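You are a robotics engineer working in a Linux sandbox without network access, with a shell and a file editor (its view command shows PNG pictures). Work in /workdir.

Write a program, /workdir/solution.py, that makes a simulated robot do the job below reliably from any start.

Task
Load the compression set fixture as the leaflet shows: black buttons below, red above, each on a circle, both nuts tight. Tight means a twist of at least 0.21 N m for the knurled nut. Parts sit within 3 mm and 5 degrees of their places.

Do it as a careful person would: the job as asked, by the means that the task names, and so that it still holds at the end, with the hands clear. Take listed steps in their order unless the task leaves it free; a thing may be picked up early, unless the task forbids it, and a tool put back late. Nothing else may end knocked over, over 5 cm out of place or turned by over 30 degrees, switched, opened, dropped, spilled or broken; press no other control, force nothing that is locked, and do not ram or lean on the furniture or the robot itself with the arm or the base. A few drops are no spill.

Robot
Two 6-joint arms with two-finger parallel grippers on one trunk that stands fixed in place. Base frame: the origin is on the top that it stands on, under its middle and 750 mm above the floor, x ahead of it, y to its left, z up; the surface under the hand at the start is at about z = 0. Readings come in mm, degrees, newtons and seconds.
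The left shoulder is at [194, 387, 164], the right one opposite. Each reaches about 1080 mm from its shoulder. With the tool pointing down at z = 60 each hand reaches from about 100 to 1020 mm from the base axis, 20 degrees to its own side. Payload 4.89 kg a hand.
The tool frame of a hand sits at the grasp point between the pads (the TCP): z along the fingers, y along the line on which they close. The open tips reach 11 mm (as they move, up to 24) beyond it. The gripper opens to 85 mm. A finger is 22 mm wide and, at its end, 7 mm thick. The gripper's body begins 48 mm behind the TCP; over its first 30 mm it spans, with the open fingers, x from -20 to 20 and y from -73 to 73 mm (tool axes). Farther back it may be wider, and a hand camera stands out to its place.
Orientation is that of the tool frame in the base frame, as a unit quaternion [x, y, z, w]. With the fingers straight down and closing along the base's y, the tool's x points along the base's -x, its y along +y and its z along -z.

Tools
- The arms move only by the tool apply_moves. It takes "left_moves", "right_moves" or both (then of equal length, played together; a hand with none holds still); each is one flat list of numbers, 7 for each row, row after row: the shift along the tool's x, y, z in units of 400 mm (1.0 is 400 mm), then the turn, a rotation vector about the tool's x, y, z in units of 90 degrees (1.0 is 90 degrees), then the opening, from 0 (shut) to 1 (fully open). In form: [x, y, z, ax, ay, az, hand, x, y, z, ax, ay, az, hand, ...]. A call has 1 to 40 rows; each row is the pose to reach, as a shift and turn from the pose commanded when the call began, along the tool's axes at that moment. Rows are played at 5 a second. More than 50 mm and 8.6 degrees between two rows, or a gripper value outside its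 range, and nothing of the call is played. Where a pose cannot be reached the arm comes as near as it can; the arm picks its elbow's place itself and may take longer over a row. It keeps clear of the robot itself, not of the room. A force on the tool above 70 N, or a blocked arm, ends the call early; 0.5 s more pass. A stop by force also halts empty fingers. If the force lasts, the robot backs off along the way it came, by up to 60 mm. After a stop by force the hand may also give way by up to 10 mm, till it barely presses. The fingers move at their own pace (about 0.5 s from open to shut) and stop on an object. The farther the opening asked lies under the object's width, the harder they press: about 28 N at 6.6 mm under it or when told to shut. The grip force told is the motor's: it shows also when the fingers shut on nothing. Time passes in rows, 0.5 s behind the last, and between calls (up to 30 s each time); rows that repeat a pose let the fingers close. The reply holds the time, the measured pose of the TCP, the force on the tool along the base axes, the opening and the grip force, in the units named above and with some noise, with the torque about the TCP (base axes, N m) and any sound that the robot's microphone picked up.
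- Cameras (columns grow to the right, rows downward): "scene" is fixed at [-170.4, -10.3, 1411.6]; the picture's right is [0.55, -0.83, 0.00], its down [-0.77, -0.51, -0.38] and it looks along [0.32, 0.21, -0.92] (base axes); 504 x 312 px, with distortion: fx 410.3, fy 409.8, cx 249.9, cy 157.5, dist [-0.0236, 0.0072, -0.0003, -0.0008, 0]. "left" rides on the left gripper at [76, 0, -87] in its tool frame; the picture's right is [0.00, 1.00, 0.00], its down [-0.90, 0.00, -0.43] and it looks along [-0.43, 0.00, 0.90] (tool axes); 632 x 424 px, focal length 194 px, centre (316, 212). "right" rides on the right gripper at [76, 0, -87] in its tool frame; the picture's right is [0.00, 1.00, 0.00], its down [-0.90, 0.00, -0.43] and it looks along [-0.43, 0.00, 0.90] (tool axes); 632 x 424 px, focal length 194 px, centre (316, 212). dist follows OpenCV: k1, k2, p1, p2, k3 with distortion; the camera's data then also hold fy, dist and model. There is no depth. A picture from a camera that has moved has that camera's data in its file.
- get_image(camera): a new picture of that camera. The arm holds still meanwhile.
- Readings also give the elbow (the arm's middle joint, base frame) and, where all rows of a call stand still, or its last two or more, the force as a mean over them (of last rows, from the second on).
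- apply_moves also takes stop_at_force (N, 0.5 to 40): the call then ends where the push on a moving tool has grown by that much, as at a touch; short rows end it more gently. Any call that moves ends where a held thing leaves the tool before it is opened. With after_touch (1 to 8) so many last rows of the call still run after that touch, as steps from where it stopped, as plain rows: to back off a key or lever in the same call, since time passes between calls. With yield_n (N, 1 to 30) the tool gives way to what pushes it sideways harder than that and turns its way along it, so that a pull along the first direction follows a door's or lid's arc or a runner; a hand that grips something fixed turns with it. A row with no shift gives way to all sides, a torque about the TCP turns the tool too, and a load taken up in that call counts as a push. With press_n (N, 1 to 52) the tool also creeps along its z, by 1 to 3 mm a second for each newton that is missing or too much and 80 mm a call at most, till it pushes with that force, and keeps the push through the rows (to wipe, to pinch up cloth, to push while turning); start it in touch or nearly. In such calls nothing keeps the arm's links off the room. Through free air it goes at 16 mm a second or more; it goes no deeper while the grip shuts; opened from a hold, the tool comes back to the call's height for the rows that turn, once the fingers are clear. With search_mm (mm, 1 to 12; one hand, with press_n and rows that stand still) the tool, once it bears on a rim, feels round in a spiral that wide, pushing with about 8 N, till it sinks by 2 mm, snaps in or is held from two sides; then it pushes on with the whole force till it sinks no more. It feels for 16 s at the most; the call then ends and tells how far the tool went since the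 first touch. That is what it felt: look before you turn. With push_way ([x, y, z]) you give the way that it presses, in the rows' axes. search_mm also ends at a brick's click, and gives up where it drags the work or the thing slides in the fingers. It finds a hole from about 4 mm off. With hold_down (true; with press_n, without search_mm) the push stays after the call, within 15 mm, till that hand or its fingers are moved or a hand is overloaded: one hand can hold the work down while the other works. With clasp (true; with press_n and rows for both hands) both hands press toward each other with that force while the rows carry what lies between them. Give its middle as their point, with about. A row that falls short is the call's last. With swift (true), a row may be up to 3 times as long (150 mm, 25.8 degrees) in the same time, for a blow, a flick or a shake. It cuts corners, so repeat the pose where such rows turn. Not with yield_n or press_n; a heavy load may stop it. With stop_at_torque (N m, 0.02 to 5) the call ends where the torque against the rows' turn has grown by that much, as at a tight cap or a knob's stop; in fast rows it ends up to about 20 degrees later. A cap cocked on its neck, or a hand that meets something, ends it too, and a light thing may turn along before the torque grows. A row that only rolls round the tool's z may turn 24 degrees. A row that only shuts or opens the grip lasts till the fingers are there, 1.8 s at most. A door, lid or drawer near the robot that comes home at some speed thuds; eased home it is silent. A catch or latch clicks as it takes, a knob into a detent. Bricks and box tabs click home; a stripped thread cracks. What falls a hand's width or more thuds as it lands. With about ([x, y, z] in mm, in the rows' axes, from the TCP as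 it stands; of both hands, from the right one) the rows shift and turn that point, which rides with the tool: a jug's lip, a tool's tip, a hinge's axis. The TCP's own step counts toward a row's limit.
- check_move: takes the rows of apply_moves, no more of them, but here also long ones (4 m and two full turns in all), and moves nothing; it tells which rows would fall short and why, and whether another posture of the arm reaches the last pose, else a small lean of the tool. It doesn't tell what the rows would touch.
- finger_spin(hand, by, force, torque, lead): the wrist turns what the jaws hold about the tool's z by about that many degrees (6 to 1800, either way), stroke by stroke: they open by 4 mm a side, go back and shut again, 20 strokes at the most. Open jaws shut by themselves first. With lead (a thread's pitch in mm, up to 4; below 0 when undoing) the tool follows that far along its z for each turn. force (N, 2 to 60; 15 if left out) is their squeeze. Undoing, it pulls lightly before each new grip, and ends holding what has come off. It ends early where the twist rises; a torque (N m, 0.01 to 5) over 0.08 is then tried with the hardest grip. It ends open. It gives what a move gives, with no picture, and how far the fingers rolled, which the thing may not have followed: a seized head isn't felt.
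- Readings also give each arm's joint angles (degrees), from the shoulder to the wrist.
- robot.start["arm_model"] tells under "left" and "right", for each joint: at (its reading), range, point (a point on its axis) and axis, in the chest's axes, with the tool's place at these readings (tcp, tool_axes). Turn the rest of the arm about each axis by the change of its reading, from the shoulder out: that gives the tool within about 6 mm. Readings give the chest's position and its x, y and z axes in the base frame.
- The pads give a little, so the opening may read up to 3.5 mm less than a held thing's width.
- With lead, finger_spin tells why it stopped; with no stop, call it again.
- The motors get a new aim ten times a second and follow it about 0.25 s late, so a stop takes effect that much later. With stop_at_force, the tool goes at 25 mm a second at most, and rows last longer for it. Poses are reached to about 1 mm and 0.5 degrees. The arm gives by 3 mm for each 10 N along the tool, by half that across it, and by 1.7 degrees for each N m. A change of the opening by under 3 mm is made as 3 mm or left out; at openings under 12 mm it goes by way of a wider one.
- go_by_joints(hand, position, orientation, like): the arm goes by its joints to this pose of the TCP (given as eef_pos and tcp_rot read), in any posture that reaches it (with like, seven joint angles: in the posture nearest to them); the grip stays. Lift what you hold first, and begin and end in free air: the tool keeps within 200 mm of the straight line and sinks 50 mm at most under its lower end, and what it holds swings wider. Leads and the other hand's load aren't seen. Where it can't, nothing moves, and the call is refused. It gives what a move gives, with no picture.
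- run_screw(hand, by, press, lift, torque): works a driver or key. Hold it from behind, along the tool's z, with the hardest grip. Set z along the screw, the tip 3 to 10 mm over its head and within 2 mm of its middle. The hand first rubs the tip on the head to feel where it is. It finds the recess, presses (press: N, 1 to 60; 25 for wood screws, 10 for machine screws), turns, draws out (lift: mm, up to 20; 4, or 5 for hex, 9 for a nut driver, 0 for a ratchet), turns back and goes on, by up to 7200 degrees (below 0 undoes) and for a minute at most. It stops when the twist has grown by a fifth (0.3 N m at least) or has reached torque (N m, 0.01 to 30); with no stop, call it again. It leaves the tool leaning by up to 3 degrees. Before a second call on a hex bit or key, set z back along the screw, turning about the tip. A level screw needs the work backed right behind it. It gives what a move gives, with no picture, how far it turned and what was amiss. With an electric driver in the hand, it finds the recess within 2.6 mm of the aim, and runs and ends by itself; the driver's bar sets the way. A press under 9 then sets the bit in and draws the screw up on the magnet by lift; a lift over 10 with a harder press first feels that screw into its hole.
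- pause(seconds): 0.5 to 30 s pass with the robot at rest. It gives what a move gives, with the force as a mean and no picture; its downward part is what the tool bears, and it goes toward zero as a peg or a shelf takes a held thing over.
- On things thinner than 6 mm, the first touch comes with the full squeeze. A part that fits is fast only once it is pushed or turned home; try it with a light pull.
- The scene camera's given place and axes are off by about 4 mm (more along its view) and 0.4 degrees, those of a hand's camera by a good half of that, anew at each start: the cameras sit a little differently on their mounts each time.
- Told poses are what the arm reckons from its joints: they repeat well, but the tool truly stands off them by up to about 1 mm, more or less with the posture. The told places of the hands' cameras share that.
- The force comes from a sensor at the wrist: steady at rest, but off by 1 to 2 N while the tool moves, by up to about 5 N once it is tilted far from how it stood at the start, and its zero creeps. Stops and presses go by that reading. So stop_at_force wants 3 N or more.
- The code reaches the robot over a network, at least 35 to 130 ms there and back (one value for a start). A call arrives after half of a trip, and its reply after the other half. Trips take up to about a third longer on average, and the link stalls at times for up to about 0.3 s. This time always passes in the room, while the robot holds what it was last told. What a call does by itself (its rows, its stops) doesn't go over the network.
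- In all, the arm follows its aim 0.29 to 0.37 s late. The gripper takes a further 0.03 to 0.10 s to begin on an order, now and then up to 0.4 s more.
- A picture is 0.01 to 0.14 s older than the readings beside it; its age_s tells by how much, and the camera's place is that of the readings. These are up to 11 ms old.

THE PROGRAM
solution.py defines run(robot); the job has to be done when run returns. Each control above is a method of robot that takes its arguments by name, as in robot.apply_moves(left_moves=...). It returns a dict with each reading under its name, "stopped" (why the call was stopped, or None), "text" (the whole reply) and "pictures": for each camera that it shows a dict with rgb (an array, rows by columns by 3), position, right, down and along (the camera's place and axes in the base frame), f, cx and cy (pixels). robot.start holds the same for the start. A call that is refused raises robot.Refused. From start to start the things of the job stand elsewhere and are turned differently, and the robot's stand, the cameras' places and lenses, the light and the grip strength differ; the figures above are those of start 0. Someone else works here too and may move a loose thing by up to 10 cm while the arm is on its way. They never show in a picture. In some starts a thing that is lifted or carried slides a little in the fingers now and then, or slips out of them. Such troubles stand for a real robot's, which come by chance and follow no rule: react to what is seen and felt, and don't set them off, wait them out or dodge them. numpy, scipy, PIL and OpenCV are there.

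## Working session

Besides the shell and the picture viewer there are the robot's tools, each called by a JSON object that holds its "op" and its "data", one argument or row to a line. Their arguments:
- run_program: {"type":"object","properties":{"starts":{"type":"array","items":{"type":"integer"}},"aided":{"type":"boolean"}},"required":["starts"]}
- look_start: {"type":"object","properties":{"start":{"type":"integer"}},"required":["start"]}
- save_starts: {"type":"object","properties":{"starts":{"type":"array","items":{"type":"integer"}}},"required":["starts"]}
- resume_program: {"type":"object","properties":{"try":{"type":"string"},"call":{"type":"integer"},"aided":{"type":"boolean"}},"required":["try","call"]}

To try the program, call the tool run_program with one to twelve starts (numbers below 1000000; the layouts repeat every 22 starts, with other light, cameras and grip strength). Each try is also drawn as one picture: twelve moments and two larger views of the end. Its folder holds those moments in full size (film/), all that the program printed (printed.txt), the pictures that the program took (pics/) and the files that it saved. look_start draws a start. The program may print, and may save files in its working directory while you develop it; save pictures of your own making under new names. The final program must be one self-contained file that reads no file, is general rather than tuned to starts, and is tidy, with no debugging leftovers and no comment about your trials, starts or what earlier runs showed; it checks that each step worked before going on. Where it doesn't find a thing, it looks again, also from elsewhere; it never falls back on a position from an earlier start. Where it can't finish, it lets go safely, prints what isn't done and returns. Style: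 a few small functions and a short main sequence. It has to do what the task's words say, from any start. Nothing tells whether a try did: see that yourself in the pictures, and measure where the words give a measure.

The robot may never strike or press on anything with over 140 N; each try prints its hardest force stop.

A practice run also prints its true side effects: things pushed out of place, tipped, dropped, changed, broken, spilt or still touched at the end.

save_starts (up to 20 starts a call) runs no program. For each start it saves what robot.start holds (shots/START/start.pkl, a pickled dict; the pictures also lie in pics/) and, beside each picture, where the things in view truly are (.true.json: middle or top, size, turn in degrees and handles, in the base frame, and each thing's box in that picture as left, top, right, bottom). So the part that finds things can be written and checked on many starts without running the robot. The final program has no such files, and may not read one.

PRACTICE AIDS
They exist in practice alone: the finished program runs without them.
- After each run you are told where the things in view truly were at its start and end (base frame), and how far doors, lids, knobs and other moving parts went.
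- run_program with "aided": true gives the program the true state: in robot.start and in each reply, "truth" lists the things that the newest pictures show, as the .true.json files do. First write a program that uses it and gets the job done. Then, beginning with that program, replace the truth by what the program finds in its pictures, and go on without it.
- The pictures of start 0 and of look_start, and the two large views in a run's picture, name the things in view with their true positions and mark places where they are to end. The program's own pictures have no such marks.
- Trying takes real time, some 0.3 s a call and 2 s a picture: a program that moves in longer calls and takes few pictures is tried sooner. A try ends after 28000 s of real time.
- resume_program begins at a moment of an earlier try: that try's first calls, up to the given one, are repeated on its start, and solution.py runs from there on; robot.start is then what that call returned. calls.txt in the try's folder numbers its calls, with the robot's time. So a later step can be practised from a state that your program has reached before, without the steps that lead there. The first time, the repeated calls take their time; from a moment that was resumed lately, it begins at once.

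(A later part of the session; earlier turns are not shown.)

```bash
cd /workdir && cat src/d_job.py
```

```text
# ---------------------------------------------------------------- the workplace

# The leaflet's order: each part's kind, its place along the base and the height of its underside.
STACK = ([("ring", at, 17.0) for at in STUDS] + [("black", at, 17.0) for at in CIRCLES] + [("platen", 0.0, 29.5)]
         + [("ring", at, 37.5) for at in STUDS] + [("red", at, 37.5) for at in CIRCLES] + [("platen", 0.0, 50.0)]
         + [("nut", at, 66.0) for at in STUDS])
PARK = {"left": (-351, 669, 430, 165, 0, 0), "right": (437, -286, 400, 0, 0, 0)}
LOOKOUTS = {"left": [(390, 450, 220, 0), (380, 620, 220, 0), (170, 660, 220, 60)],
            "right": [(530, 80, 330, 0), (350, 20, 220, 0), (190, 60, 220, 0), (200, 240, 220, 0), (370, 290, 220, 0)]}
LOOKOUT_CHANGES = [(0, 0, 0, 0), (30, 50, -50, 50), (30, -50, -50, -50)]
LOOK_DISTANCE = 80.0
CLOSE_MATCH, ROUGH_MATCH = 0.9, 0.7  # with the outline of a part on its edge; one that leans matches only roughly


class Workplace:
    """The two arms and all that is known to stand on the table."""

    def __init__(self, robot):
        self.arms = [Arm(robot, hand) for hand in ARM_FOOT]
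        self.parts, self.loaded, self.base, self.bumps = [], [], None, 0
        self.doubtful = []  # sightings of the base far from its known place
        self.tries = Counter()  # how often each arm and lean was tried for the step in hand
        # Till the survey has found the leaflets, the hands keep off the whole back of the table.
        self.furniture = [Thing("leaflet", np.array([440.0, y, 0])) for y in (-400, 0, 400, 800)]
        self.clutter = np.full(TABLE.shape[:2], 99.0)

    def other(self, arm):
        return self.arms[arm is self.arms[0]]

    def working_arm(self):
        return min(self.arms, key=lambda arm: arm.parked)

    def seat(self, step):
        kind, along, height = step
        return Thing(kind, self.base.foot + along * direction(self.base.yaw) + height * UP, self.base.yaw)

    def fixture(self):
        steps = [("base", 0, 0)] + [("stud", at, 0) for at in STUDS] + self.loaded
        return [self.seat(step) for step in steps] if self.base else []

    def deck(self):
        """The fixture's uppermost plate."""
        return [thing for thing in self.fixture() if thing.kind in LENGTH][-1]

    def obstacles(self):
        return self.parts + self.furniture + self.fixture()

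    def loose(self, kind):
        return [part for part in self.parts if part.kind == kind]

    def note(self, seen):
        """Puts parts just seen in the place of what was thought to be there."""
        self.parts = seen + [old for old in self.parts if all(flat(old.foot - new.foot) > 16 for new in seen)]

    def missing(self):
        return [step for step in STACK if step not in self.loaded]

    def lacks(self, kind):
        return len(self.loose(kind)) < sum(step[0] == kind for step in self.missing())

    def distance(self, points, things):
        cells = np.moveaxis(points[..., :2] - TABLE[0, 0, :2], -1, 0) / TABLE_STEP
        clutter = outside(ndimage.map_coordinates(self.clutter, cells, order=1, cval=99) - 2, points[..., 2] - 28)
        return np.min([clutter] + [distance_to(thing, points) for thing in things], 0)

    def room(self, arm, poses, spheres, things):
        """For each pose, the least gap between arm and things, the hand's gap to the robot, and the slack in reach."""
        links, _, roll, slack = posture(arm.hand, poses)
        hand = carried(poses, spheres)
        both = np.concatenate([links, hand], 1)
        gap = np.min(self.distance(both[..., :3], things) - both[..., 3], 1)
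        trunk = np.min(distance_to_trunk(hand[..., :3]) - hand[..., 3], 1)
        upper_arm = np.linalg.norm(hand[:, :, None, :3] - links[:, None, :7, :3], axis=3).min(2) - hand[..., 3] - 82
        return gap, np.minimum(trunk, upper_arm.min(1)), np.where(abs(roll) < 168, slack, -1)


def routes(place, arm, goal):
    """Free ways to the goal pose, best first."""
    start, things, found = arm.pose, place.obstacles(), []
    hub = ARM_FOOT[arm.hand] + {"left": [270, 10, 0], "right": [240, 540, 0]}[arm.hand]
    for height in (125, 220, 340):
        first, last = raised(arm.hand, start, height), raised(arm.hand, goal, height)
        turned_first, turned_last = np.r_[first[:3], goal[3:]], np.r_[last[:3], start[3:]]
        via = np.r_[hub[:2], height]
        for middle in ([], [turned_first], [turned_last], [np.r_[via, start[3:]], np.r_[via, goal[3:]]]):
            stops = [start, first, *middle, last, goal]
            legs = [arc(arm.hand, a, b) for a, b in zip(stops, stops[1:]) if np.abs(a - b).max() > 3]
            path = np.vstack(legs + [goal])
            gap, trunk, slack = place.room(arm, np.vstack([path, (path[1:] + path[:-1]) / 2]), arm.spheres(), things)
            wound = np.abs([unwound(arm.hand, pose) - pose for pose in path[::3]]).max() > 90
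            if min(gap.min(), trunk.min(), slack.min()) > 0 and not wound:
                found.append((len(path) + 30 * np.exp(-gap.min() / 8) + 90 * np.exp(-trunk.min() / 15), path))
    return [path for _, path in sorted(found, key=lambda route: route[0])]


def way(place, arm, goal, onward=()):
    """The best path to the goal from which the arm can also go onward, if there is one."""
    return next((path for path in routes(place, arm, goal)[:3] if arm.can_follow(path, onward)), None)


def follow(place, arm, path):
    """Takes the arm along the path; where it meets something, it backs off."""
    arm.parked, behind = False, np.vstack([arm.pose, arm.pose, path[:-2]])
    if arm.play(path):
        place.bumps += 1
        arm.go(behind[np.linalg.norm(path - arm.pose, axis=1).argmin()])
    if np.linalg.norm(arm.pose[:3] - path[-1, :3]) > 8:
        raise Trouble("the arm was stopped on its way")


def travel(place, arm, goal):
    """Takes the arm to the goal, and tells whether there was a way."""
    path = way(place, arm, goal)
    if path is not None:
        follow(place, arm, path)
    return path is not None


def park(place, arm):
    """Takes the arm out of the other one's way, and tells whether it could."""
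    arm.parked = arm.parked or travel(place, arm, np.array(PARK[arm.hand], float))
    return arm.parked


# ---------------------------------------------------------------- finding things

def views_from(place, arm, lookouts, pitch=0):
    """Pictures from those of the lookouts (x, y, z and yaw) that the arm reaches."""
    for lookout in lookouts:
        if park(place, place.other(arm)) and travel(place, arm, unwound(arm.hand, np.r_[lookout, pitch, 0])):
            yield arm.look()


def views_of_table(place, change):
    for arm in sorted(place.arms, key=lambda arm: arm.parked):
        arm.opening = FULLY_OPEN
        yield from views_from(place, arm, np.add(LOOKOUTS[arm.hand], change))


def views_of(place, arm, spot):
    """Pictures of a spot: from where the hand is, then from other sides."""
    yield arm.look()
    yaws = arm.pose[3] + np.array([90, -90, 0, 180, 45, -45])
    yield from views_from(place, arm, np.c_[spot * [1, 1, 0] + 45 * direction(yaws) + 120 * UP, yaws])


def find_furniture(place, views):
    """The leaflets, the tall pins before the neighbouring kit's leaflet, and the H-shaped rest under the platens."""
    leaflets = sorted(find_leaflets(views), key=lambda leaflet: flat(leaflet.foot - place.base.foot))
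    pins = [Thing("pins", leaflet.foot - 90 * direction(leaflet.yaw), leaflet.yaw) for leaflet in leaflets[1:]]
    rails = [Thing("rail", (platen.foot + along * direction(platen.yaw)) * [1, 1, 0], platen.yaw)
             for platen in place.loose("platen") for along in (-50, 50)]
    crossbar = [Thing("rail", np.mean([rail.foot for rail in rails], 0), rail.yaw + 90) for rail in rails[:1]]
    return leaflets + pins + rails + crossbar


def survey(place):
    """Finds the base, the parts and whatever else stands on the table."""
    views = []
    for change in LOOKOUT_CHANGES:
        views += views_of_table(place, change)
        plates = merge([plate for view in views for plate in find_plates(view)], 25)
        bases = [Thing("base", plate.foot * [1, 1, 0], plate.yaw) for plate in plates if plate.kind == "base"]
        place.parts = [Thing("platen", np.r_[plate.foot[:2], HEIGHT["rail"]], plate.yaw)
                       for plate in plates if plate.kind == "platen"]
        if bases and not place.lacks("platen"):
            break
    if not bases:
        raise Trouble("the fixture's base was not found")
    place.base = bases[0]
    if direction(place.base.yaw) @ from_nearer_foot(place.base) > 0:
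        place.base.yaw += 180  # the stud by the robot comes last, as an arm's shoulder may not pass over its nut
    place.furniture = find_furniture(place, views)
    rounds = merge([part for view in views for part in find_rounds(view)], 16)
    place.parts += [part for part in rounds if is_loose(place, part)]
    place.clutter = find_clutter(views, place.parts)


def calibrate(place, arm):
    """Finds the camera's true mount by looking at the base, or else at a platen, from all round."""
    for plate in [place.base] + place.loose("platen"):
        heading = posture(arm.hand, np.r_[plate.top, 0, 0, 0][None])[1][0]
        turns = ((0, 200), (-135, 125), (-45, 125), (45, 125), (135, 125), (135, 200))
        views = list(views_from(place, arm, [np.r_[plate.foot[:2], z, heading + roll] for roll, z in turns]))
        result = len(views) > 2 and adjust_camera(views, plate)
        if result:
            arm.mount = result[0]
            place.base = result[1] if plate is place.base else place.base
            return


def is_loose(place, part):
    """Whether a round part could stand as it was seen, on the table or on a plate, and is not yet loaded."""
    others = [thing for thing in place.obstacles() if thing.kind in LENGTH or thing.kind == "leaflet"] + place.fixture()
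    borne = part.foot[2] == 0 or any(distance_to(thing, part.foot - UP) < 0 for thing in others)
    return borne and all(distance_to(thing, part.foot + 9 * UP) > 8 * (thing.kind != "leaflet") for thing in others)


def find_on_edge(place, view, kind, match):
    """Round parts of the kind that stand on their edges on the table, where nothing else is known to stand."""
    things = [part for part in place.parts if part.tilt != ON_EDGE] + place.furniture + place.fixture()
    solids = [thing for thing in things if thing.kind != "leaflet"]
    spots = [spot for spot in blobs(view, kind, WIDTH[kind] / 2) if flat(spot - view.eye) < view.eye[2]
             and min(place.distance(spot[None], things)[0], distance_to_trunk(spot)) > 1]
    return [part for part in (fit_on_edge(view, kind, spot) for spot in spots) if part.score > match
            and all(distance_to(thing, part.foot) > HEIGHT[kind] / 2 - 1.5 for thing in solids)]


def notice(place, view):
    """Brings the loose parts up to date with a picture; gives those that it shows."""
    plates = [place.deck()] + place.loose("platen")
    levels = {0.0} | {round(plate.top[2], 1) for plate in plates if view.shows(plate.top)}
    seen = [part for z in levels for part in find_rounds(view, z) if is_loose(place, part)]
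    seen += [plate for plate in find_plates(view, 15.0)
             if plate.kind == "platen" and flat(plate.foot - place.base.foot) > 50]
    seen = merge([part for part in seen if flat(part.foot - view.eye) < max(view.eye[2], 185)], 16)
    place.note(seen)
    lacking = filter(place.lacks, view.likeness)
    seen += merge([part for kind in lacking for part in find_on_edge(place, view, kind, CLOSE_MATCH)], 16)
    place.note(seen)
    return seen


def search(place, kind):
    """Looks round the hand, then over the whole table, till no part of the kind is lacking."""
    arm, leaning = place.working_arm(), []
    nearby = views_of(place, arm, arm.pose[:3])
    for view in chain(nearby, *(views_of_table(place, change) for change in LOOKOUT_CHANGES)):
        notice(place, view)
        if not place.lacks(kind):
            return
        leaning += find_on_edge(place, view, kind, ROUGH_MATCH) if kind != "platen" else []
    place.note(sorted(merge(leaning, 16), key=lambda part: -part.score)[:3])


def base_sightings(place, view):
    """Places of the base, by the circles or the two rings on the fixture's uppermost plate."""
    z, yaw = place.deck().top[2], place.base.yaw
    fits = [fit_circles(view, np.r_[plate.foot[:2], z], turn(plate.yaw * UP))
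            for plate in find_plates(view, z) if abs(plate.top[2] - z) < 2.5]
    slips = place.base.foot + np.outer(CIRCLES[::2], direction(yaw))  # where a ring or nut passes for the third circle
    marks = [(middle, axes[:, 0]) for middle, axes, support in fits if support > 0.7 and flat(middle - slips).min() > 6]
    rings = [part.foot for part in find_rounds(view, z)
             if part.kind == "ring" and all(flat(part.foot - loose.foot) > 28 for loose in place.loose("ring"))]
    marks += [((a + b) / 2, a - b) for a, b in combinations(rings, 2) if abs(flat(a - b) - 2 * STUDS[1]) < 2.5]
    return [Thing("base", middle * [1, 1, 0], yaw + wrap(bearing(along) - yaw, 180)) for middle, along in marks]


def see_fixture(place, view):
    """Brings the base's place up to date, if the picture shows it; it takes two pictures to show it elsewhere."""
    sightings = base_sightings(place, view)
    for known, seen in product([place.base] + place.doubtful, sightings):
        if flat(seen.foot - known.foot) < 10:
            place.base, place.doubtful = seen, []
            return True
    place.doubtful = sightings or place.doubtful
    return False


def see_held_platen(arm):
    """Finds how a platen lies in the hand; it may have slid down or tipped."""
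    if arm.held.kind != "platen":
        return
    view, axes = arm.look(), arm.axes @ arm.held_axes
    top = arm.foot_of_held() + HEIGHT["platen"] * axes[:, 2]
    fits = [fit_circles(view, top - slide * UP, axes, 5, 5, (7, 5, 3, 2.5, 2.5)) for slide in (0, 4, 8, 12)]
    top, axes, support = max(fits, key=lambda fit: fit[2])
    if support > 0.55:
        arm.held_foot = (top - HEIGHT["platen"] * axes[:, 2] - arm.pose[:3]) @ arm.axes
        arm.held_axes = arm.axes.T @ axes


# ---------------------------------------------------------------- picking

NO_LEAN = (0, 0)
LEANS = [(pitch, 0) for pitch in range(-36, 49, 12)]
TIPPING_LEANS = (60, 0), (-30, 0)  # the hand swings from the one to the other to tip a part by a quarter turn
STROKES = np.arange(45, 151, 15)  # how far the hand may turn a nut before it grips anew
PLATEN_END = 70.0  # where a platen is held to be slid, from its middle
SLIDE = 12.0  # how far down a part may have slid in the fingers


def lean_of(pose):
    return tuple(12 * np.round(pose[4:] / 12))


def grasp_pose(part, yaw, lean, tips=None):
    """The pose at which the shut fingers hold the part where it stands, their tips so far above its underside."""
    pose = np.r_[part.foot, yaw, lean]
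    axes, pitch = tool_axes(pose), np.radians(lean[0])
< truncated lines 293-521 >
... pose)


def thread_on(arm, seat, pose):
    """Feels the held ring or platen on to the studs and lowers it."""
    if not any(sunk > 3.5 for sunk in pecks(arm, shifted(pose, (HEIGHT["stud"] - seat.foot[2]) * UP))):
        raise Trouble(f"a {seat.kind} does not go on its stud")
    lower(arm, np.r_[arm.pose[:2], pose[2:]])


def stroke_angle(place, arm, nut, pose):
    """How far the hand can turn the nut in one stroke from the pose."""
    _, planned = best_stroke(stances(place, arm, nut, lean_of(pose)), pose)
    for angle in STROKES[STROKES <= planned][::-1]:
        path = screwing(pose, nut.foot, angle)
        if all(map(arm.can_follow, with_margin([*path, backed_off(path[-1], LOOK_DISTANCE)]))):
            return int(angle)
    place.tries[arm, lean_of(pose)] += 5
    raise Trouble("there is no room to turn a nut")


def start_nut(place, arm, seat, pose):
    """Turns the held nut on its stud under light pressure, till it holds against a pull."""
    angle = stroke_angle(place, arm, seat, pose)
    for _ in pecks(arm, shifted(pose, (HEIGHT["stud"] - seat.foot[2]) * UP)):
        arm.play(screwing(arm.pose, arm.foot_of_held(), angle), press_n=4, push_way=(-UP @ arm.axes).tolist())
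        if arm.go(shifted(arm.pose, 8 * UP), step=1, stop_at_force=9) and arm.pose[2] > pose[2] - 4:
            return
    raise Trouble("a nut does not take its thread")


def withdraw(arm):
    arm.release()
    arm.go(backed_off(arm.pose, np.clip(170 - arm.pose[2], 0, LOOK_DISTANCE)))


def hover_at_seat(place, arm, step, lean):
    seat = place.seat(step)
    poses = [pose_for(arm, seat, pose) for _, pose in seat_stances(place, arm, seat, lean)]
    pose = hover(place, arm, poses, rise_over(seat))
    if pose is None:
        place.tries[arm, lean] += 5
        raise Trouble(f"the seat of a {seat.kind} cannot be reached")
    return pose


def inspect(place, arm, steps):
    """Looks at the fixture anew; those of the steps' buttons that it does not see on their circles are missing."""
    buttons, fixture_seen = dict.fromkeys(steps), False
    for view in views_of(place, arm, place.deck().top):
        fixture_seen = see_fixture(place, view) or fixture_seen
        buttons = {step: fit_round(view, step[0], place.seat(step).foot) or seen for step, seen in buttons.items()}
        if fixture_seen and all(buttons.values()):
            break
    for step, seen in buttons.items():
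        if not seen or flat(seen.foot - place.seat(step).foot) > 2:
            place.loaded.remove(step)
            raise Trouble(f"a {step[0]} button is off its circle")


def deliver(place, step, arm, lean):
    """Puts the held part on its seat, as the fixture now stands, and checks that it sits there."""
    kind = step[0]
    hover_at_seat(place, arm, step, lean)
    for view in islice(views_of(place, arm, place.deck().top), 3 if kind == "platen" else 7):
        if see_fixture(place, view):
            break
    pose, seat = hover_at_seat(place, arm, step, lean), place.seat(step)
    if kind in BUTTONS:
        set_down(arm, pose)
    elif kind == "nut":
        start_nut(place, arm, seat, pose)
    else:
        see_held_platen(arm)
        thread_on(arm, seat, pose_for(arm, seat, pose))
    withdraw(arm)
    place.loaded.append(step)
    inspect(place, arm, [step for step in place.loaded if step[0] == kind and kind in BUTTONS])


def free_spots(place, kind):
    """Places on the table, between the arms, with room for a part and the fingers; score is that room."""
    cells = TABLE[::5, ::5].reshape(-1, 3)
    cells = cells[(flat(cells - ARM_FOOT["left"]) > 275) & (flat(cells - ARM_FOOT["right"]) < 880)
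                  & (abs(cells[:, 0] - 290) < 140) & (cells[:, 1] > -40)]
    half = (LENGTH.get(kind, WIDTH[kind]) - WIDTH[kind] / 2) / 2
    for yaw in range(0, 180, 15) if kind == "platen" else [0]:
        spine = np.linspace(-half, half, 9)[:, None, None] * direction(yaw)
        rooms = place.distance(cells + spine + UP, place.obstacles()).min(0) - WIDTH[kind] / 2
        yield from (Thing(kind, cell, yaw, room) for cell, room in zip(cells, rooms) if room > 12)


def spots_for_held(place, arm):
    spots = free_spots(place, arm.held.kind)
    return sorted(spots, key=lambda spot: flat(spot.foot - arm.pose[:3]) / 20 - min(spot.score, 45))[:80]


def set_aside(place, arm):
    """Puts the held part where the other arm reaches it too, or else back where it was."""
    part, lean = arm.held, lean_of(arm.pose)
    tips_clear = part.kind != "platen" or arm.held_foot[2] > fingertip(arm.gap)
    shared = (spot for spot in spots_for_held(place, arm)
              if tips_clear and stances(place, place.other(arm), spot, NO_LEAN) and stances(place, arm, spot, lean))
    for spot in chain(islice(shared, 8), [part]):
        poses = [pose_for(arm, spot, pose) for _, pose in stances(place, arm, spot, lean)[:3]]
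        pose = hover(place, arm, poses, rise=SLIDE + 10)
        if pose is not None:
            see_held_platen(arm)
            set_down(arm, pose_for(arm, spot, pose))
            withdraw(arm)
            place.parts.append(spot)
            return
    raise Trouble(f"there is no free spot for a {part.kind}")


def tip_over(arm, part):
    """Tips a round part by a quarter turn towards its yaw; gives it as it lies then."""
    tipped, (before, after) = replace(part, tilt=part.tilt - ON_EDGE), TIPPING_LEANS
    pose, swung = grasp_pose(part, part.yaw, before), np.r_[0, 0, 0, part.yaw, after]
    arm.go(backed_off(arm.pose, 26), rest=0)
    reach_down(arm, pose)
    arm.grip(part)
    middle = arm.held_foot + part.height / 2 * UP @ arm.axes
    swung[:3] = part.foot + tipped.height / 2 * UP - tool_axes(swung) @ middle
    arm.go(shifted(pose, 25 * UP), rest=0)
    arm.go(shifted(swung, 20 * UP))
    arm.go(shifted(swung, -4 * UP), step=2, stop_at_force=5)
    arm.release()
    return tipped


def tipping_spots(place, arm, leans):
    """The held part at free spots, each with a yaw at which the hand has room in all of the leans."""
    for spot in spots_for_held(place, arm)[::4]:
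        costs = [{round(pose[3]): cost for cost, pose in stances(place, arm, spot, lean)} for lean in leans]
        for yaw in sorted(set.intersection(*map(set, costs)), key=lambda yaw: sum(cost[yaw] for cost in costs))[:2]:
            yield replace(arm.held, foot=spot.foot, yaw=yaw)


def turn_up(place, arm, lean):
    """Takes the held part, which had fallen over, to a free spot and tips it there till it is upright."""
    leans = (lean, *TIPPING_LEANS)
    for part in tipping_spots(place, arm, leans):
        poses = [grasp_pose(part, part.yaw, lean) for lean in leans]
        pose = hover(place, arm, [pose_for(arm, part, poses[0])], rise=SLIDE + 10)
        if pose is not None and all(map(arm.can_follow, with_margin(poses))):
            set_down(arm, pose)
            arm.release()
            while part.tilt != UPRIGHT:
                part = tip_over(arm, part)
            place.parts.append(part)
            return


def regroup(place):
    """After a step that failed: lifts the hand clear, empties it and takes a fresh look."""
    arm = place.working_arm()
    if arm.held and not arm.go(shifted(arm.pose, max(125 - arm.pose[2], 0) * UP), step=5, stop_at_force=25):
        set_aside(place, arm)
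    else:
        withdraw(arm)
    notice(place, arm.look())


def persist(place, work, *arguments):
    """Does a piece of work, beginning it anew after a mishap or to change the grip."""
    place.tries.clear()
    for tries_left in reversed(range(12)):
        try:
            return work(place, *arguments)
        except Trouble as trouble:
            if not tries_left or place.bumps > 1:
                raise
            print(f"Beginning a step anew, as {trouble}.")
        try:
            regroup(place)
        except Trouble:
            regroup(place)


def load_next(place):
    step = place.missing()[0]
    arm, lean = fetch(place, step)
    if arm.held.tilt != UPRIGHT:
        turn_up(place, arm, lean)
        raise Trouble(f"a {step[0]} had fallen over")
    deliver(place, step, arm, lean)


# ---------------------------------------------------------------- tightening

SNUG, TIGHT, FIRM = 0.15, 0.25, 0.28  # twists in N m; what counts as tight leaves a margin for the sensor's noise


def hover_at_nut(place, nut):
    """Brings a hand before a nut on its stud; gives the arm, its pose for a grip and how far it may turn."""
    plans = [(ways, arm) for arm in place.arms for lean in LEANS if (ways := seat_stances(place, arm, nut, lean))]
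    for ways, arm in sorted(plans, key=lambda plan: plan[0][0][0]):
        arm.opening = WIDTH["nut"] + JAW_PLAY
        pose = hover(place, arm, [pose for _, pose in ways[:8]])
        if pose is not None:
            place.tries[arm, lean_of(pose)] += 1
            nut.foot = (fit_round(arm.look(), "nut", nut.foot) or nut).foot
            pose = grasp_pose(nut, pose[3], lean_of(pose), tips=3)
            return arm, pose, stroke_angle(place, arm, nut, shifted(pose, (place.deck().top[2] - nut.foot[2] - 2) * UP))
    raise Trouble("a nut cannot be reached")


def feel(arm, pose):
    """The height at which the shut fingertips meet something, at about the pose."""
    opening, arm.opening = arm.opening, 0
    arm.go(shifted(pose, 14 * UP))
    touched = [arm.go(shifted(pose, -6 * UP), step=step, stop_at_force=5) for step in (2.5, 1)]
    height = tip_corner(arm.pose)[2]
    arm.go(shifted(pose, 20 * UP))
    arm.set_jaws(opening)
    if not touched[-1]:
        raise Trouble("the fingers found nothing to touch")
    return height


def feel_platen(place, arm, nut, pose):
    """Feels the upper platen's height beside a nut, with the hand turned as for the pose, and comes back."""
    middle = place.deck().top
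    spots = [Thing("nut", middle + share * (nut.foot - middle) * [1, 1, 0], nut.yaw) for share in (0.5, 0.35, 0)]
    touches = [on_tips(spot.foot, free) for spot in spots for _, free in stances(place, arm, spot, lean_of(pose))]
    touch = hover(place, arm, sorted(touches, key=lambda touch: abs(touch[3] - pose[3]) // 10)[:8])
    if touch is not None:
        height = feel(arm, touch)
        if hover(place, arm, [pose]) is not None:
            return height
    place.tries[arm, lean_of(pose)] += 5
    raise Trouble("the upper platen cannot be reached")


def turn_nut(arm, nut, pose, by, stroke):
    reach_down(arm, pose)
    for angle in np.diff(np.r_[0:by:stroke, by]):
        path = screwing(pose, nut.foot, angle)
        arm.stroke(path)
        pose[2] = path[-1, 2]
    arm.go(backed_off(pose, 35))


def run_down(place, nut):
    """Turns a nut down till the fingertips feel that it stands just over the platen, or gets no nearer."""
    arm, pose, stroke = hover_at_nut(place, nut)
    platen, seated, gap = feel_platen(place, arm, nut, pose), place.deck().top[2], np.inf
    for _ in range(9):
        nut_top = feel(arm, on_tips(np.r_[nut.foot[:2], seated + HEIGHT["nut"]], pose))
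        previous, gap = gap, nut_top - HEIGHT["nut"] - platen
        nut.foot[2] = seated + gap
        if gap < 0.45 or previous - 0.1 < gap < 1.2:
            return withdraw(arm)
        turn_nut(arm, nut, grasp_pose(nut, pose[3], lean_of(pose), tips=5), (0.75 * gap - 0.2) / PITCH * 360, stroke)
    raise Trouble("a nut does not run down its thread")


def nip_up(place, nut, goal, angle):
    """Turns a nut on in the hardest grip by about the angle, or till it bears the goal; gives the highest twist.

    The steps get shorter, so that a twist is also read while the pads bear on corners of the knurl.
    """
    arm, pose, stroke = hover_at_nut(place, nut)
    reach_down(arm, pose)
    at_rest, twist, turned, arm.opening = arm.twist_about(nut.foot), 0, 0, 0
    arm.play(pose[None], rest=0)
    while twist < goal and turned < min(angle, stroke - 4):
        step = np.clip((stroke - turned) / 5, 4, 18.5)
        arm.play(screwing(arm.pose, nut.foot, step)[-1:], rest=0, swift=True)
        twist, turned = max(twist, arm.twist_about(nut.foot) - at_rest), turned + step
    withdraw(arm)
    return twist


def bring_down_evenly(place, nuts):
    """Works the nuts by turns till one of them is snug; gives them with the other one first."""
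    for nut in nuts:
        persist(place, run_down, nut)
    for _ in range(14):
        twist, nuts = persist(place, nip_up, nuts[0], SNUG, 30), nuts[::-1]
        if twist > SNUG:
            break
    return nuts


def tighten(place):
    """Makes both nuts tight, evenly and briskly, as buttons creep from under a slanting platen; gives the twists."""
    nuts, twist = bring_down_evenly(place, [place.seat(step) for step in STACK[:-3:-1]]), 0
    for _ in range(20):
        previous, twist = twist, persist(place, nip_up, nuts[0], FIRM, STROKES[-1])
        if min(previous, twist) > TIGHT:
            return previous, twist
        if twist > SNUG:  # else this nut lags, and has to catch up first
            nuts.reverse()
    raise Trouble("the nuts do not come tight")


def views_from_side(place):
    """Pictures that look in between the fixture's plates."""
    yaws = place.base.yaw + np.array([90, -90, 65, -65, 115, -115, 50, -50])
    for arm in sorted(place.arms, key=lambda arm: arm.parked):
        arm.opening = FULLY_OPEN
        yield from views_from(place, arm, np.c_[place.base.foot - 65 * direction(yaws) + 100 * UP, yaws], pitch=-48)


def check_buttons(place):
    """Checks, to about a millimetre more than is allowed, that no button has crept away while the nuts were turned."""
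    inspect(place, place.working_arm(), [])
    buttons = [thing for thing in place.fixture() if thing.kind in BUTTONS]
    looks = ([creep(view, button) for button in buttons] for view in islice(views_from_side(place), 3))
    kept = any(flat(shifts - np.median(shifts, 0)).max() < 4 for shifts in looks)
    park(place, place.working_arm())
    if not kept:
        raise Trouble("the buttons are not all seen on their circles")


# ---------------------------------------------------------------- the job

def stand_back(place):
    """Sets down whatever is still held and takes the hands away."""
    arm = place.working_arm()
    if arm.held:
        arm.go(np.r_[arm.pose[:2], 15, arm.pose[3:]], step=3, stop_at_force=6)
    withdraw(arm)
    if not park(place, arm):
        travel(place, arm, shifted(arm.pose, [40, 0, 100]))


def run(robot):
    place = Workplace(robot)
    try:
        survey(place)
        for arm in reversed(place.arms):
            calibrate(place, arm)
        while place.missing():
            persist(place, load_next)
        twists = tighten(place)
        check_buttons(place)
        print(f"The fixture is loaded, and its nuts bore {twists[0]:.2f} and {twists[1]:.2f} N m.")
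    except Trouble as trouble:
        print(f"Not finished: {trouble}. Parts not loaded: {', '.join(step[0] for step in place.missing()) or 'none'}.")
    with suppress(Trouble):
        stand_back(place)
```

```bash
cd /workdir && sed -n 288,525p src/d_job.py
```

```text
def grasp_pose(part, yaw, lean, tips=None):
    """The pose at which the shut fingers hold the part where it stands, their tips so far above its underside."""
    pose = np.r_[part.foot, yaw, lean]
    axes, pitch = tool_axes(pose), np.radians(lean[0])
    end = (tips or max(part.height / 2 - 7.5, 1.5)) + PAD_HALF_WIDTH * abs(np.sin(pitch))
    towards_corner = np.clip(15 * pitch, -8, 8) * np.cos(pitch) * direction(yaw)
    return shifted(pose, end * UP - towards_corner - fingertip(WIDTH[part.kind] - 2) * axes[:, 2])


def stances(place, arm, part, lean, aside=0):
    """Costs and poses at which the arm could hold the part where it stands, best first.

    With aside, the hand stands so far off the part's middle, towards its camera, and may be turned any way.
    """
    yaws = part.yaw + np.arange(0, 360, 180 if part.oblong and not aside else 15)
    poses = np.array([unwound(arm.hand, grasp_pose(part.moved(-aside * direction(yaw)), yaw, lean)) for yaw in yaws])
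    above = [np.array([backed_off(pose, back) for pose in poses]) for back in (0, 15, 35, 55, LOOK_DISTANCE)]
    things = [t for t in place.obstacles() if t.kind == "leaflet"
              or t.top[2] > part.foot[2] + 3 and (t.kind != part.kind or flat(t.foot - part.foot) > 8)]
    spheres = hand_spheres(WIDTH[part.kind] + JAW_PLAY)
    gap, trunk, slack = np.min([place.room(arm, level, spheres, things) for level in above], 0)
    cost = (8 * np.exp(-gap / 4) + 23 * np.exp(-trunk / 12) + 3 * np.exp(-slack / 10)
            + 1.5 * max(lean[0] / 12, -lean[0] / 8) ** 1.5
            + (posture(arm.hand, poses)[2] / 130) ** 2 + abs(poses[:, 3] - arm.pose[3]) / 400
            + 3 * arm.parked + place.tries[arm, lean] ** 2)
    least_gap = 14 if lean == TIPPING_LEANS[0] else 1  # leaning so far, the gripper's body hangs low over the table
    free = np.flatnonzero((gap > least_gap) & (trunk > 0) & (slack > 0))
    return [(cost[i], poses[i]) for i in free[np.argsort(cost[free])]]


def best_stroke(ways, pose):
    """Cost and angle of the best clockwise turn from the pose that stays among the free stances."""
    costs = {round((pose[3] - free[3]) / 15): cost for cost, free in ways}
    return min((max(costs.get(i, np.inf) for i in range(angle // 15 + 1)) + 600 / angle, angle) for angle in STROKES)


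def seat_stances(place, arm, seat, lean):
    """The stances at a seat; at a nut's, the hand needs room to turn."""
    ways = stances(place, arm, seat, lean)
    if seat.kind == "nut":
        ways = [(cost, pose) for _, pose in ways if (cost := best_stroke(ways, pose)[0]) < np.inf]
    return sorted(ways, key=lambda way: way[0])


def approach(place, arm, poses, rise):
    """The first of the poses that the arm reaches from rise above, and the path to a look's distance before it."""
    for pose in poses if park(place, place.other(arm)) else []:
        start = backed_off(pose, LOOK_DISTANCE)
        onward = with_margin([start, shifted(pose, rise * UP), shifted(pose, -3 * UP)])
        path = [] if np.abs(start - arm.pose).max() < 5 else way(place, arm, start, onward)
        if path is not None:
            return pose, path
    return None, []


def hover(place, arm, poses, rise=0.0):
    """Takes the arm to a look's distance before one of the poses; gives that pose, or None."""
    pose, path = approach(place, arm, poses, rise)
    if len(path):
        follow(place, arm, path)
    return pose


def rise_over(seat):
    """From how far above its seat a part is lowered."""
    return SLIDE + (10 if seat.kind in BUTTONS else HEIGHT["stud"] - seat.foot[2])


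def reaches(place, seat, arm, lean):
    poses = [pose for _, pose in seat_stances(place, arm, seat, lean)]
    return approach(place, arm, poses, rise_over(seat))[0] is not None


def grips(place, step):
    """Ways to take a part for the step; those that do not lead straight to the seat cost more."""
    for arm, lean in product(place.arms, LEANS):
        onward = seat_stances(place, arm, place.seat(step), lean)
        for part, along in product(place.loose(step[0]), (0, -PLATEN_END, PLATEN_END) if step[0] == "platen" else [0]):
            off_centre, direct = along * direction(part.yaw), bool(onward) and not along
            extra = onward[0][0] if direct else 50 + abs(along) / 2
            on_fixture = distance_to(place.deck(), part.foot) < 1
            if ways := stances(place, arm, part.moved(off_centre), lean):
                cost = ways[0][0] + extra - 80 * on_fixture
                yield cost, [pose for _, pose in ways[:8]], arm, part, off_centre, direct


def choose_grip(place, step):
    """Brings a hand before the part that is best to take for the step."""
    reaches_seat = cache(partial(reaches, place, place.seat(step)))
    for _, poses, arm, part, off_centre, direct in sorted(grips(place, step), key=lambda grip: grip[0]):
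        arm.opening, lean = WIDTH[part.kind] + JAW_PLAY, lean_of(poses[0])
        if (not direct or reaches_seat(arm, lean)) and (pose := hover(place, arm, poses)) is not None:
            place.tries[arm, lean] += 1
            return arm, pose, part, off_centre, direct
    rescue(place, step[0])
    raise Trouble(f"no {step[0]} lay within easy reach")


def look_closely(place, arm, part):
    """The part as the hand's camera now shows it; the looking ends when it has turned up elsewhere."""
    place.parts.remove(part)
    others = len(place.loose(part.kind))
    for view in views_of(place, arm, part.foot):
        sightings = notice(place, view)
        sightings += find_on_edge(place, view, part.kind, ROUGH_MATCH) if part.tilt == ON_EDGE else []
        for seen in sightings:
            if seen.kind == part.kind and flat(seen.foot - part.foot) < 8:
                place.note([seen])
                return seen
        if len(place.loose(part.kind)) > others and not place.lacks(part.kind):
            break
    raise Trouble(f"a {part.kind} is not where it was")


def reach_down(arm, pose):
    arm.go(backed_off(pose, 26))
    if arm.go(pose, step=5, stop_at_force=8):
        raise Trouble("something is in the fingers' way")


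def rescue(place, kind):
    """Takes a round part that lies in a tight spot in whatever way there is, and sets it aside."""
    parts = place.loose(kind) if kind != "platen" else []
    ways = [(cost + aside + 8 * part.oblong * np.cos(np.radians(pose[3] - part.yaw)) ** 2, arm, part, pose)
            for arm, part, lean, aside in product(place.arms, parts, LEANS[1:5], (1, 4, 7))
            for cost, pose in stances(place, arm, part, lean, aside)[:4]]
    for _, arm, part, pose in sorted(ways, key=lambda way: way[0])[:30]:
        arm.opening = WIDTH[kind] + JAW_PLAY
        if hover(place, arm, [pose]) is not None:
            place.tries[arm, lean_of(pose)] += 1
            seen = look_closely(place, arm, part)
            pose = shifted(pose, seen.foot - part.foot)
            if hover(place, arm, [pose]) is not None:
                place.parts.remove(seen)
                reach_down(arm, pose)
                arm.grip(seen, anyhow=True)
                arm.go(backed_off(pose, LOOK_DISTANCE))
                set_aside(place, arm)
            return
    place.parts = [part for part in place.parts if part not in parts]  # they will be sought anew


def feel_for_collar(arm, nut, pose):
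    """Notes whether the nut that the pose would grip is turned over, by the width of its top."""
    opening, pitch = arm.opening, lean_of(pose)[0]
    towards_corner = np.sign(pitch) * max(8 - abs(pitch) / 4, 0) * direction(pose[3])
    reach_down(arm, shifted(pose, 12 * UP - towards_corner))
    arm.set_jaws(WIDTH["nut"] / 2)
    width = arm.gap
    arm.set_jaws(opening)
    if width < WIDTH["nut"] / 2 + 2:
        raise Trouble("the fingers missed the top of a nut")
    if width < WIDTH["nut"] - 4:
        arm.go(backed_off(pose, LOOK_DISTANCE))
        knurl_drop = sum(KNURL) - HEIGHT["nut"]
        nut.foot[:2] = (fit_round(arm.look(), "nut", nut.foot - knurl_drop * UP) or nut).foot[:2]
        nut.tilt = TURNED_OVER


def draw_out(place, arm):
    """Slides the platen that is held by one end a little away from the robot; its rest may come along."""
    platen = arm.held
    shift = 28 * max(direction(platen.yaw + np.array([90, -90])), key=lambda across: across @ from_nearer_foot(platen))
    arm.go(shifted(arm.pose, shift), step=5, stop_at_force=20)
    arm.release()
    place.parts.append(platen.moved(shift))
    place.furniture += [thing.moved(shift) for thing in place.furniture if thing.kind == "rail"]


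def fetch(place, step):
    """Picks up a part for the step; gives the arm that holds it and the hand's lean."""
    if place.lacks(step[0]):
        search(place, step[0])
    arm, pose, part, off_centre, direct = choose_grip(place, step)
    part, lean = look_closely(place, arm, part), lean_of(pose)
    yaw = pose[3] + wrap(part.yaw - pose[3], 180) if part.oblong else pose[3]
    on_rest = part.kind == "platen" and part.foot[2] > HEIGHT["rail"] - 3
    pose = grasp_pose(part.moved(off_centre), yaw, lean, tips=-5 if on_rest and direct else None)
    if hover(place, arm, [pose]) is None:
        raise Trouble(f"a {part.kind} cannot be reached")
    place.parts.remove(part)
    if part.kind == "nut" and part.tilt == UPRIGHT and any("nut" in each.lost for each in place.arms):
        feel_for_collar(arm, part, pose)
    reach_down(arm, pose)
    arm.grip(part)
    if off_centre.any():
        draw_out(place, arm)
        raise Trouble("a platen lies too near the robot to be lifted")
    arm.go(backed_off(pose, LOOK_DISTANCE))
    return arm, lean


# ---------------------------------------------------------------- placing

PECKS = np.vstack([np.zeros((3, 3)), 1.2 * direction(np.arange(0, 360, 60)), 2.4 * direction(np.arange(0, 360, 40))])


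def pose_for(arm, seat, pose):
    """The pose near the given one that stands the held part on the seat."""
    yaw = bearing((tool_axes(pose) @ arm.held_axes)[:, 0])
    yaw += wrap(seat.yaw - yaw, 180) if seat.kind == "platen" else 0
    axes = turn(yaw * UP) @ arm.held_axes.T
    return pose_of(arm.hand, seat.foot - axes @ arm.held_foot, axes)


def pecks(arm, pose):
    """Lowers the held part on a stud's end again and again, round about the pose; yields how far it sank."""
    height = SLIDE
    for offset in PECKS:
        arm.go(shifted(pose, offset + height * UP))
        for _ in range(2):
            if not arm.go(shifted(pose, offset - 6 * UP), step=1, stop_at_force=6):
                break
        sunk = pose[2] - arm.pose[2]
        height = max(-sunk, 0) + 3
        yield sunk


def lower(arm, pose):
    """Lowers the held part till it rests on something, at about the pose."""
    arm.go(shifted(pose, SLIDE * UP), step=4, stop_at_force=8)
    for _ in range(3):
        if not arm.go(shifted(pose, -6 * UP), step=1.5, stop_at_force=5):
            raise Trouble(f"a {arm.held.kind} found nothing to rest on")
        if arm.pose[2] < pose[2] + 1.5:
            return
    if arm.pose[2] > pose[2] + SLIDE + 3:
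        raise Trouble(f"a {arm.held.kind} does not go down")


def set_down(arm, pose):
    arm.go(shifted(pose, (SLIDE + 10) * UP))
    lower(arm, pose)


def thread_on(arm, seat, pose):
    """Feels the held ring or platen on to the studs and lowers it."""
```

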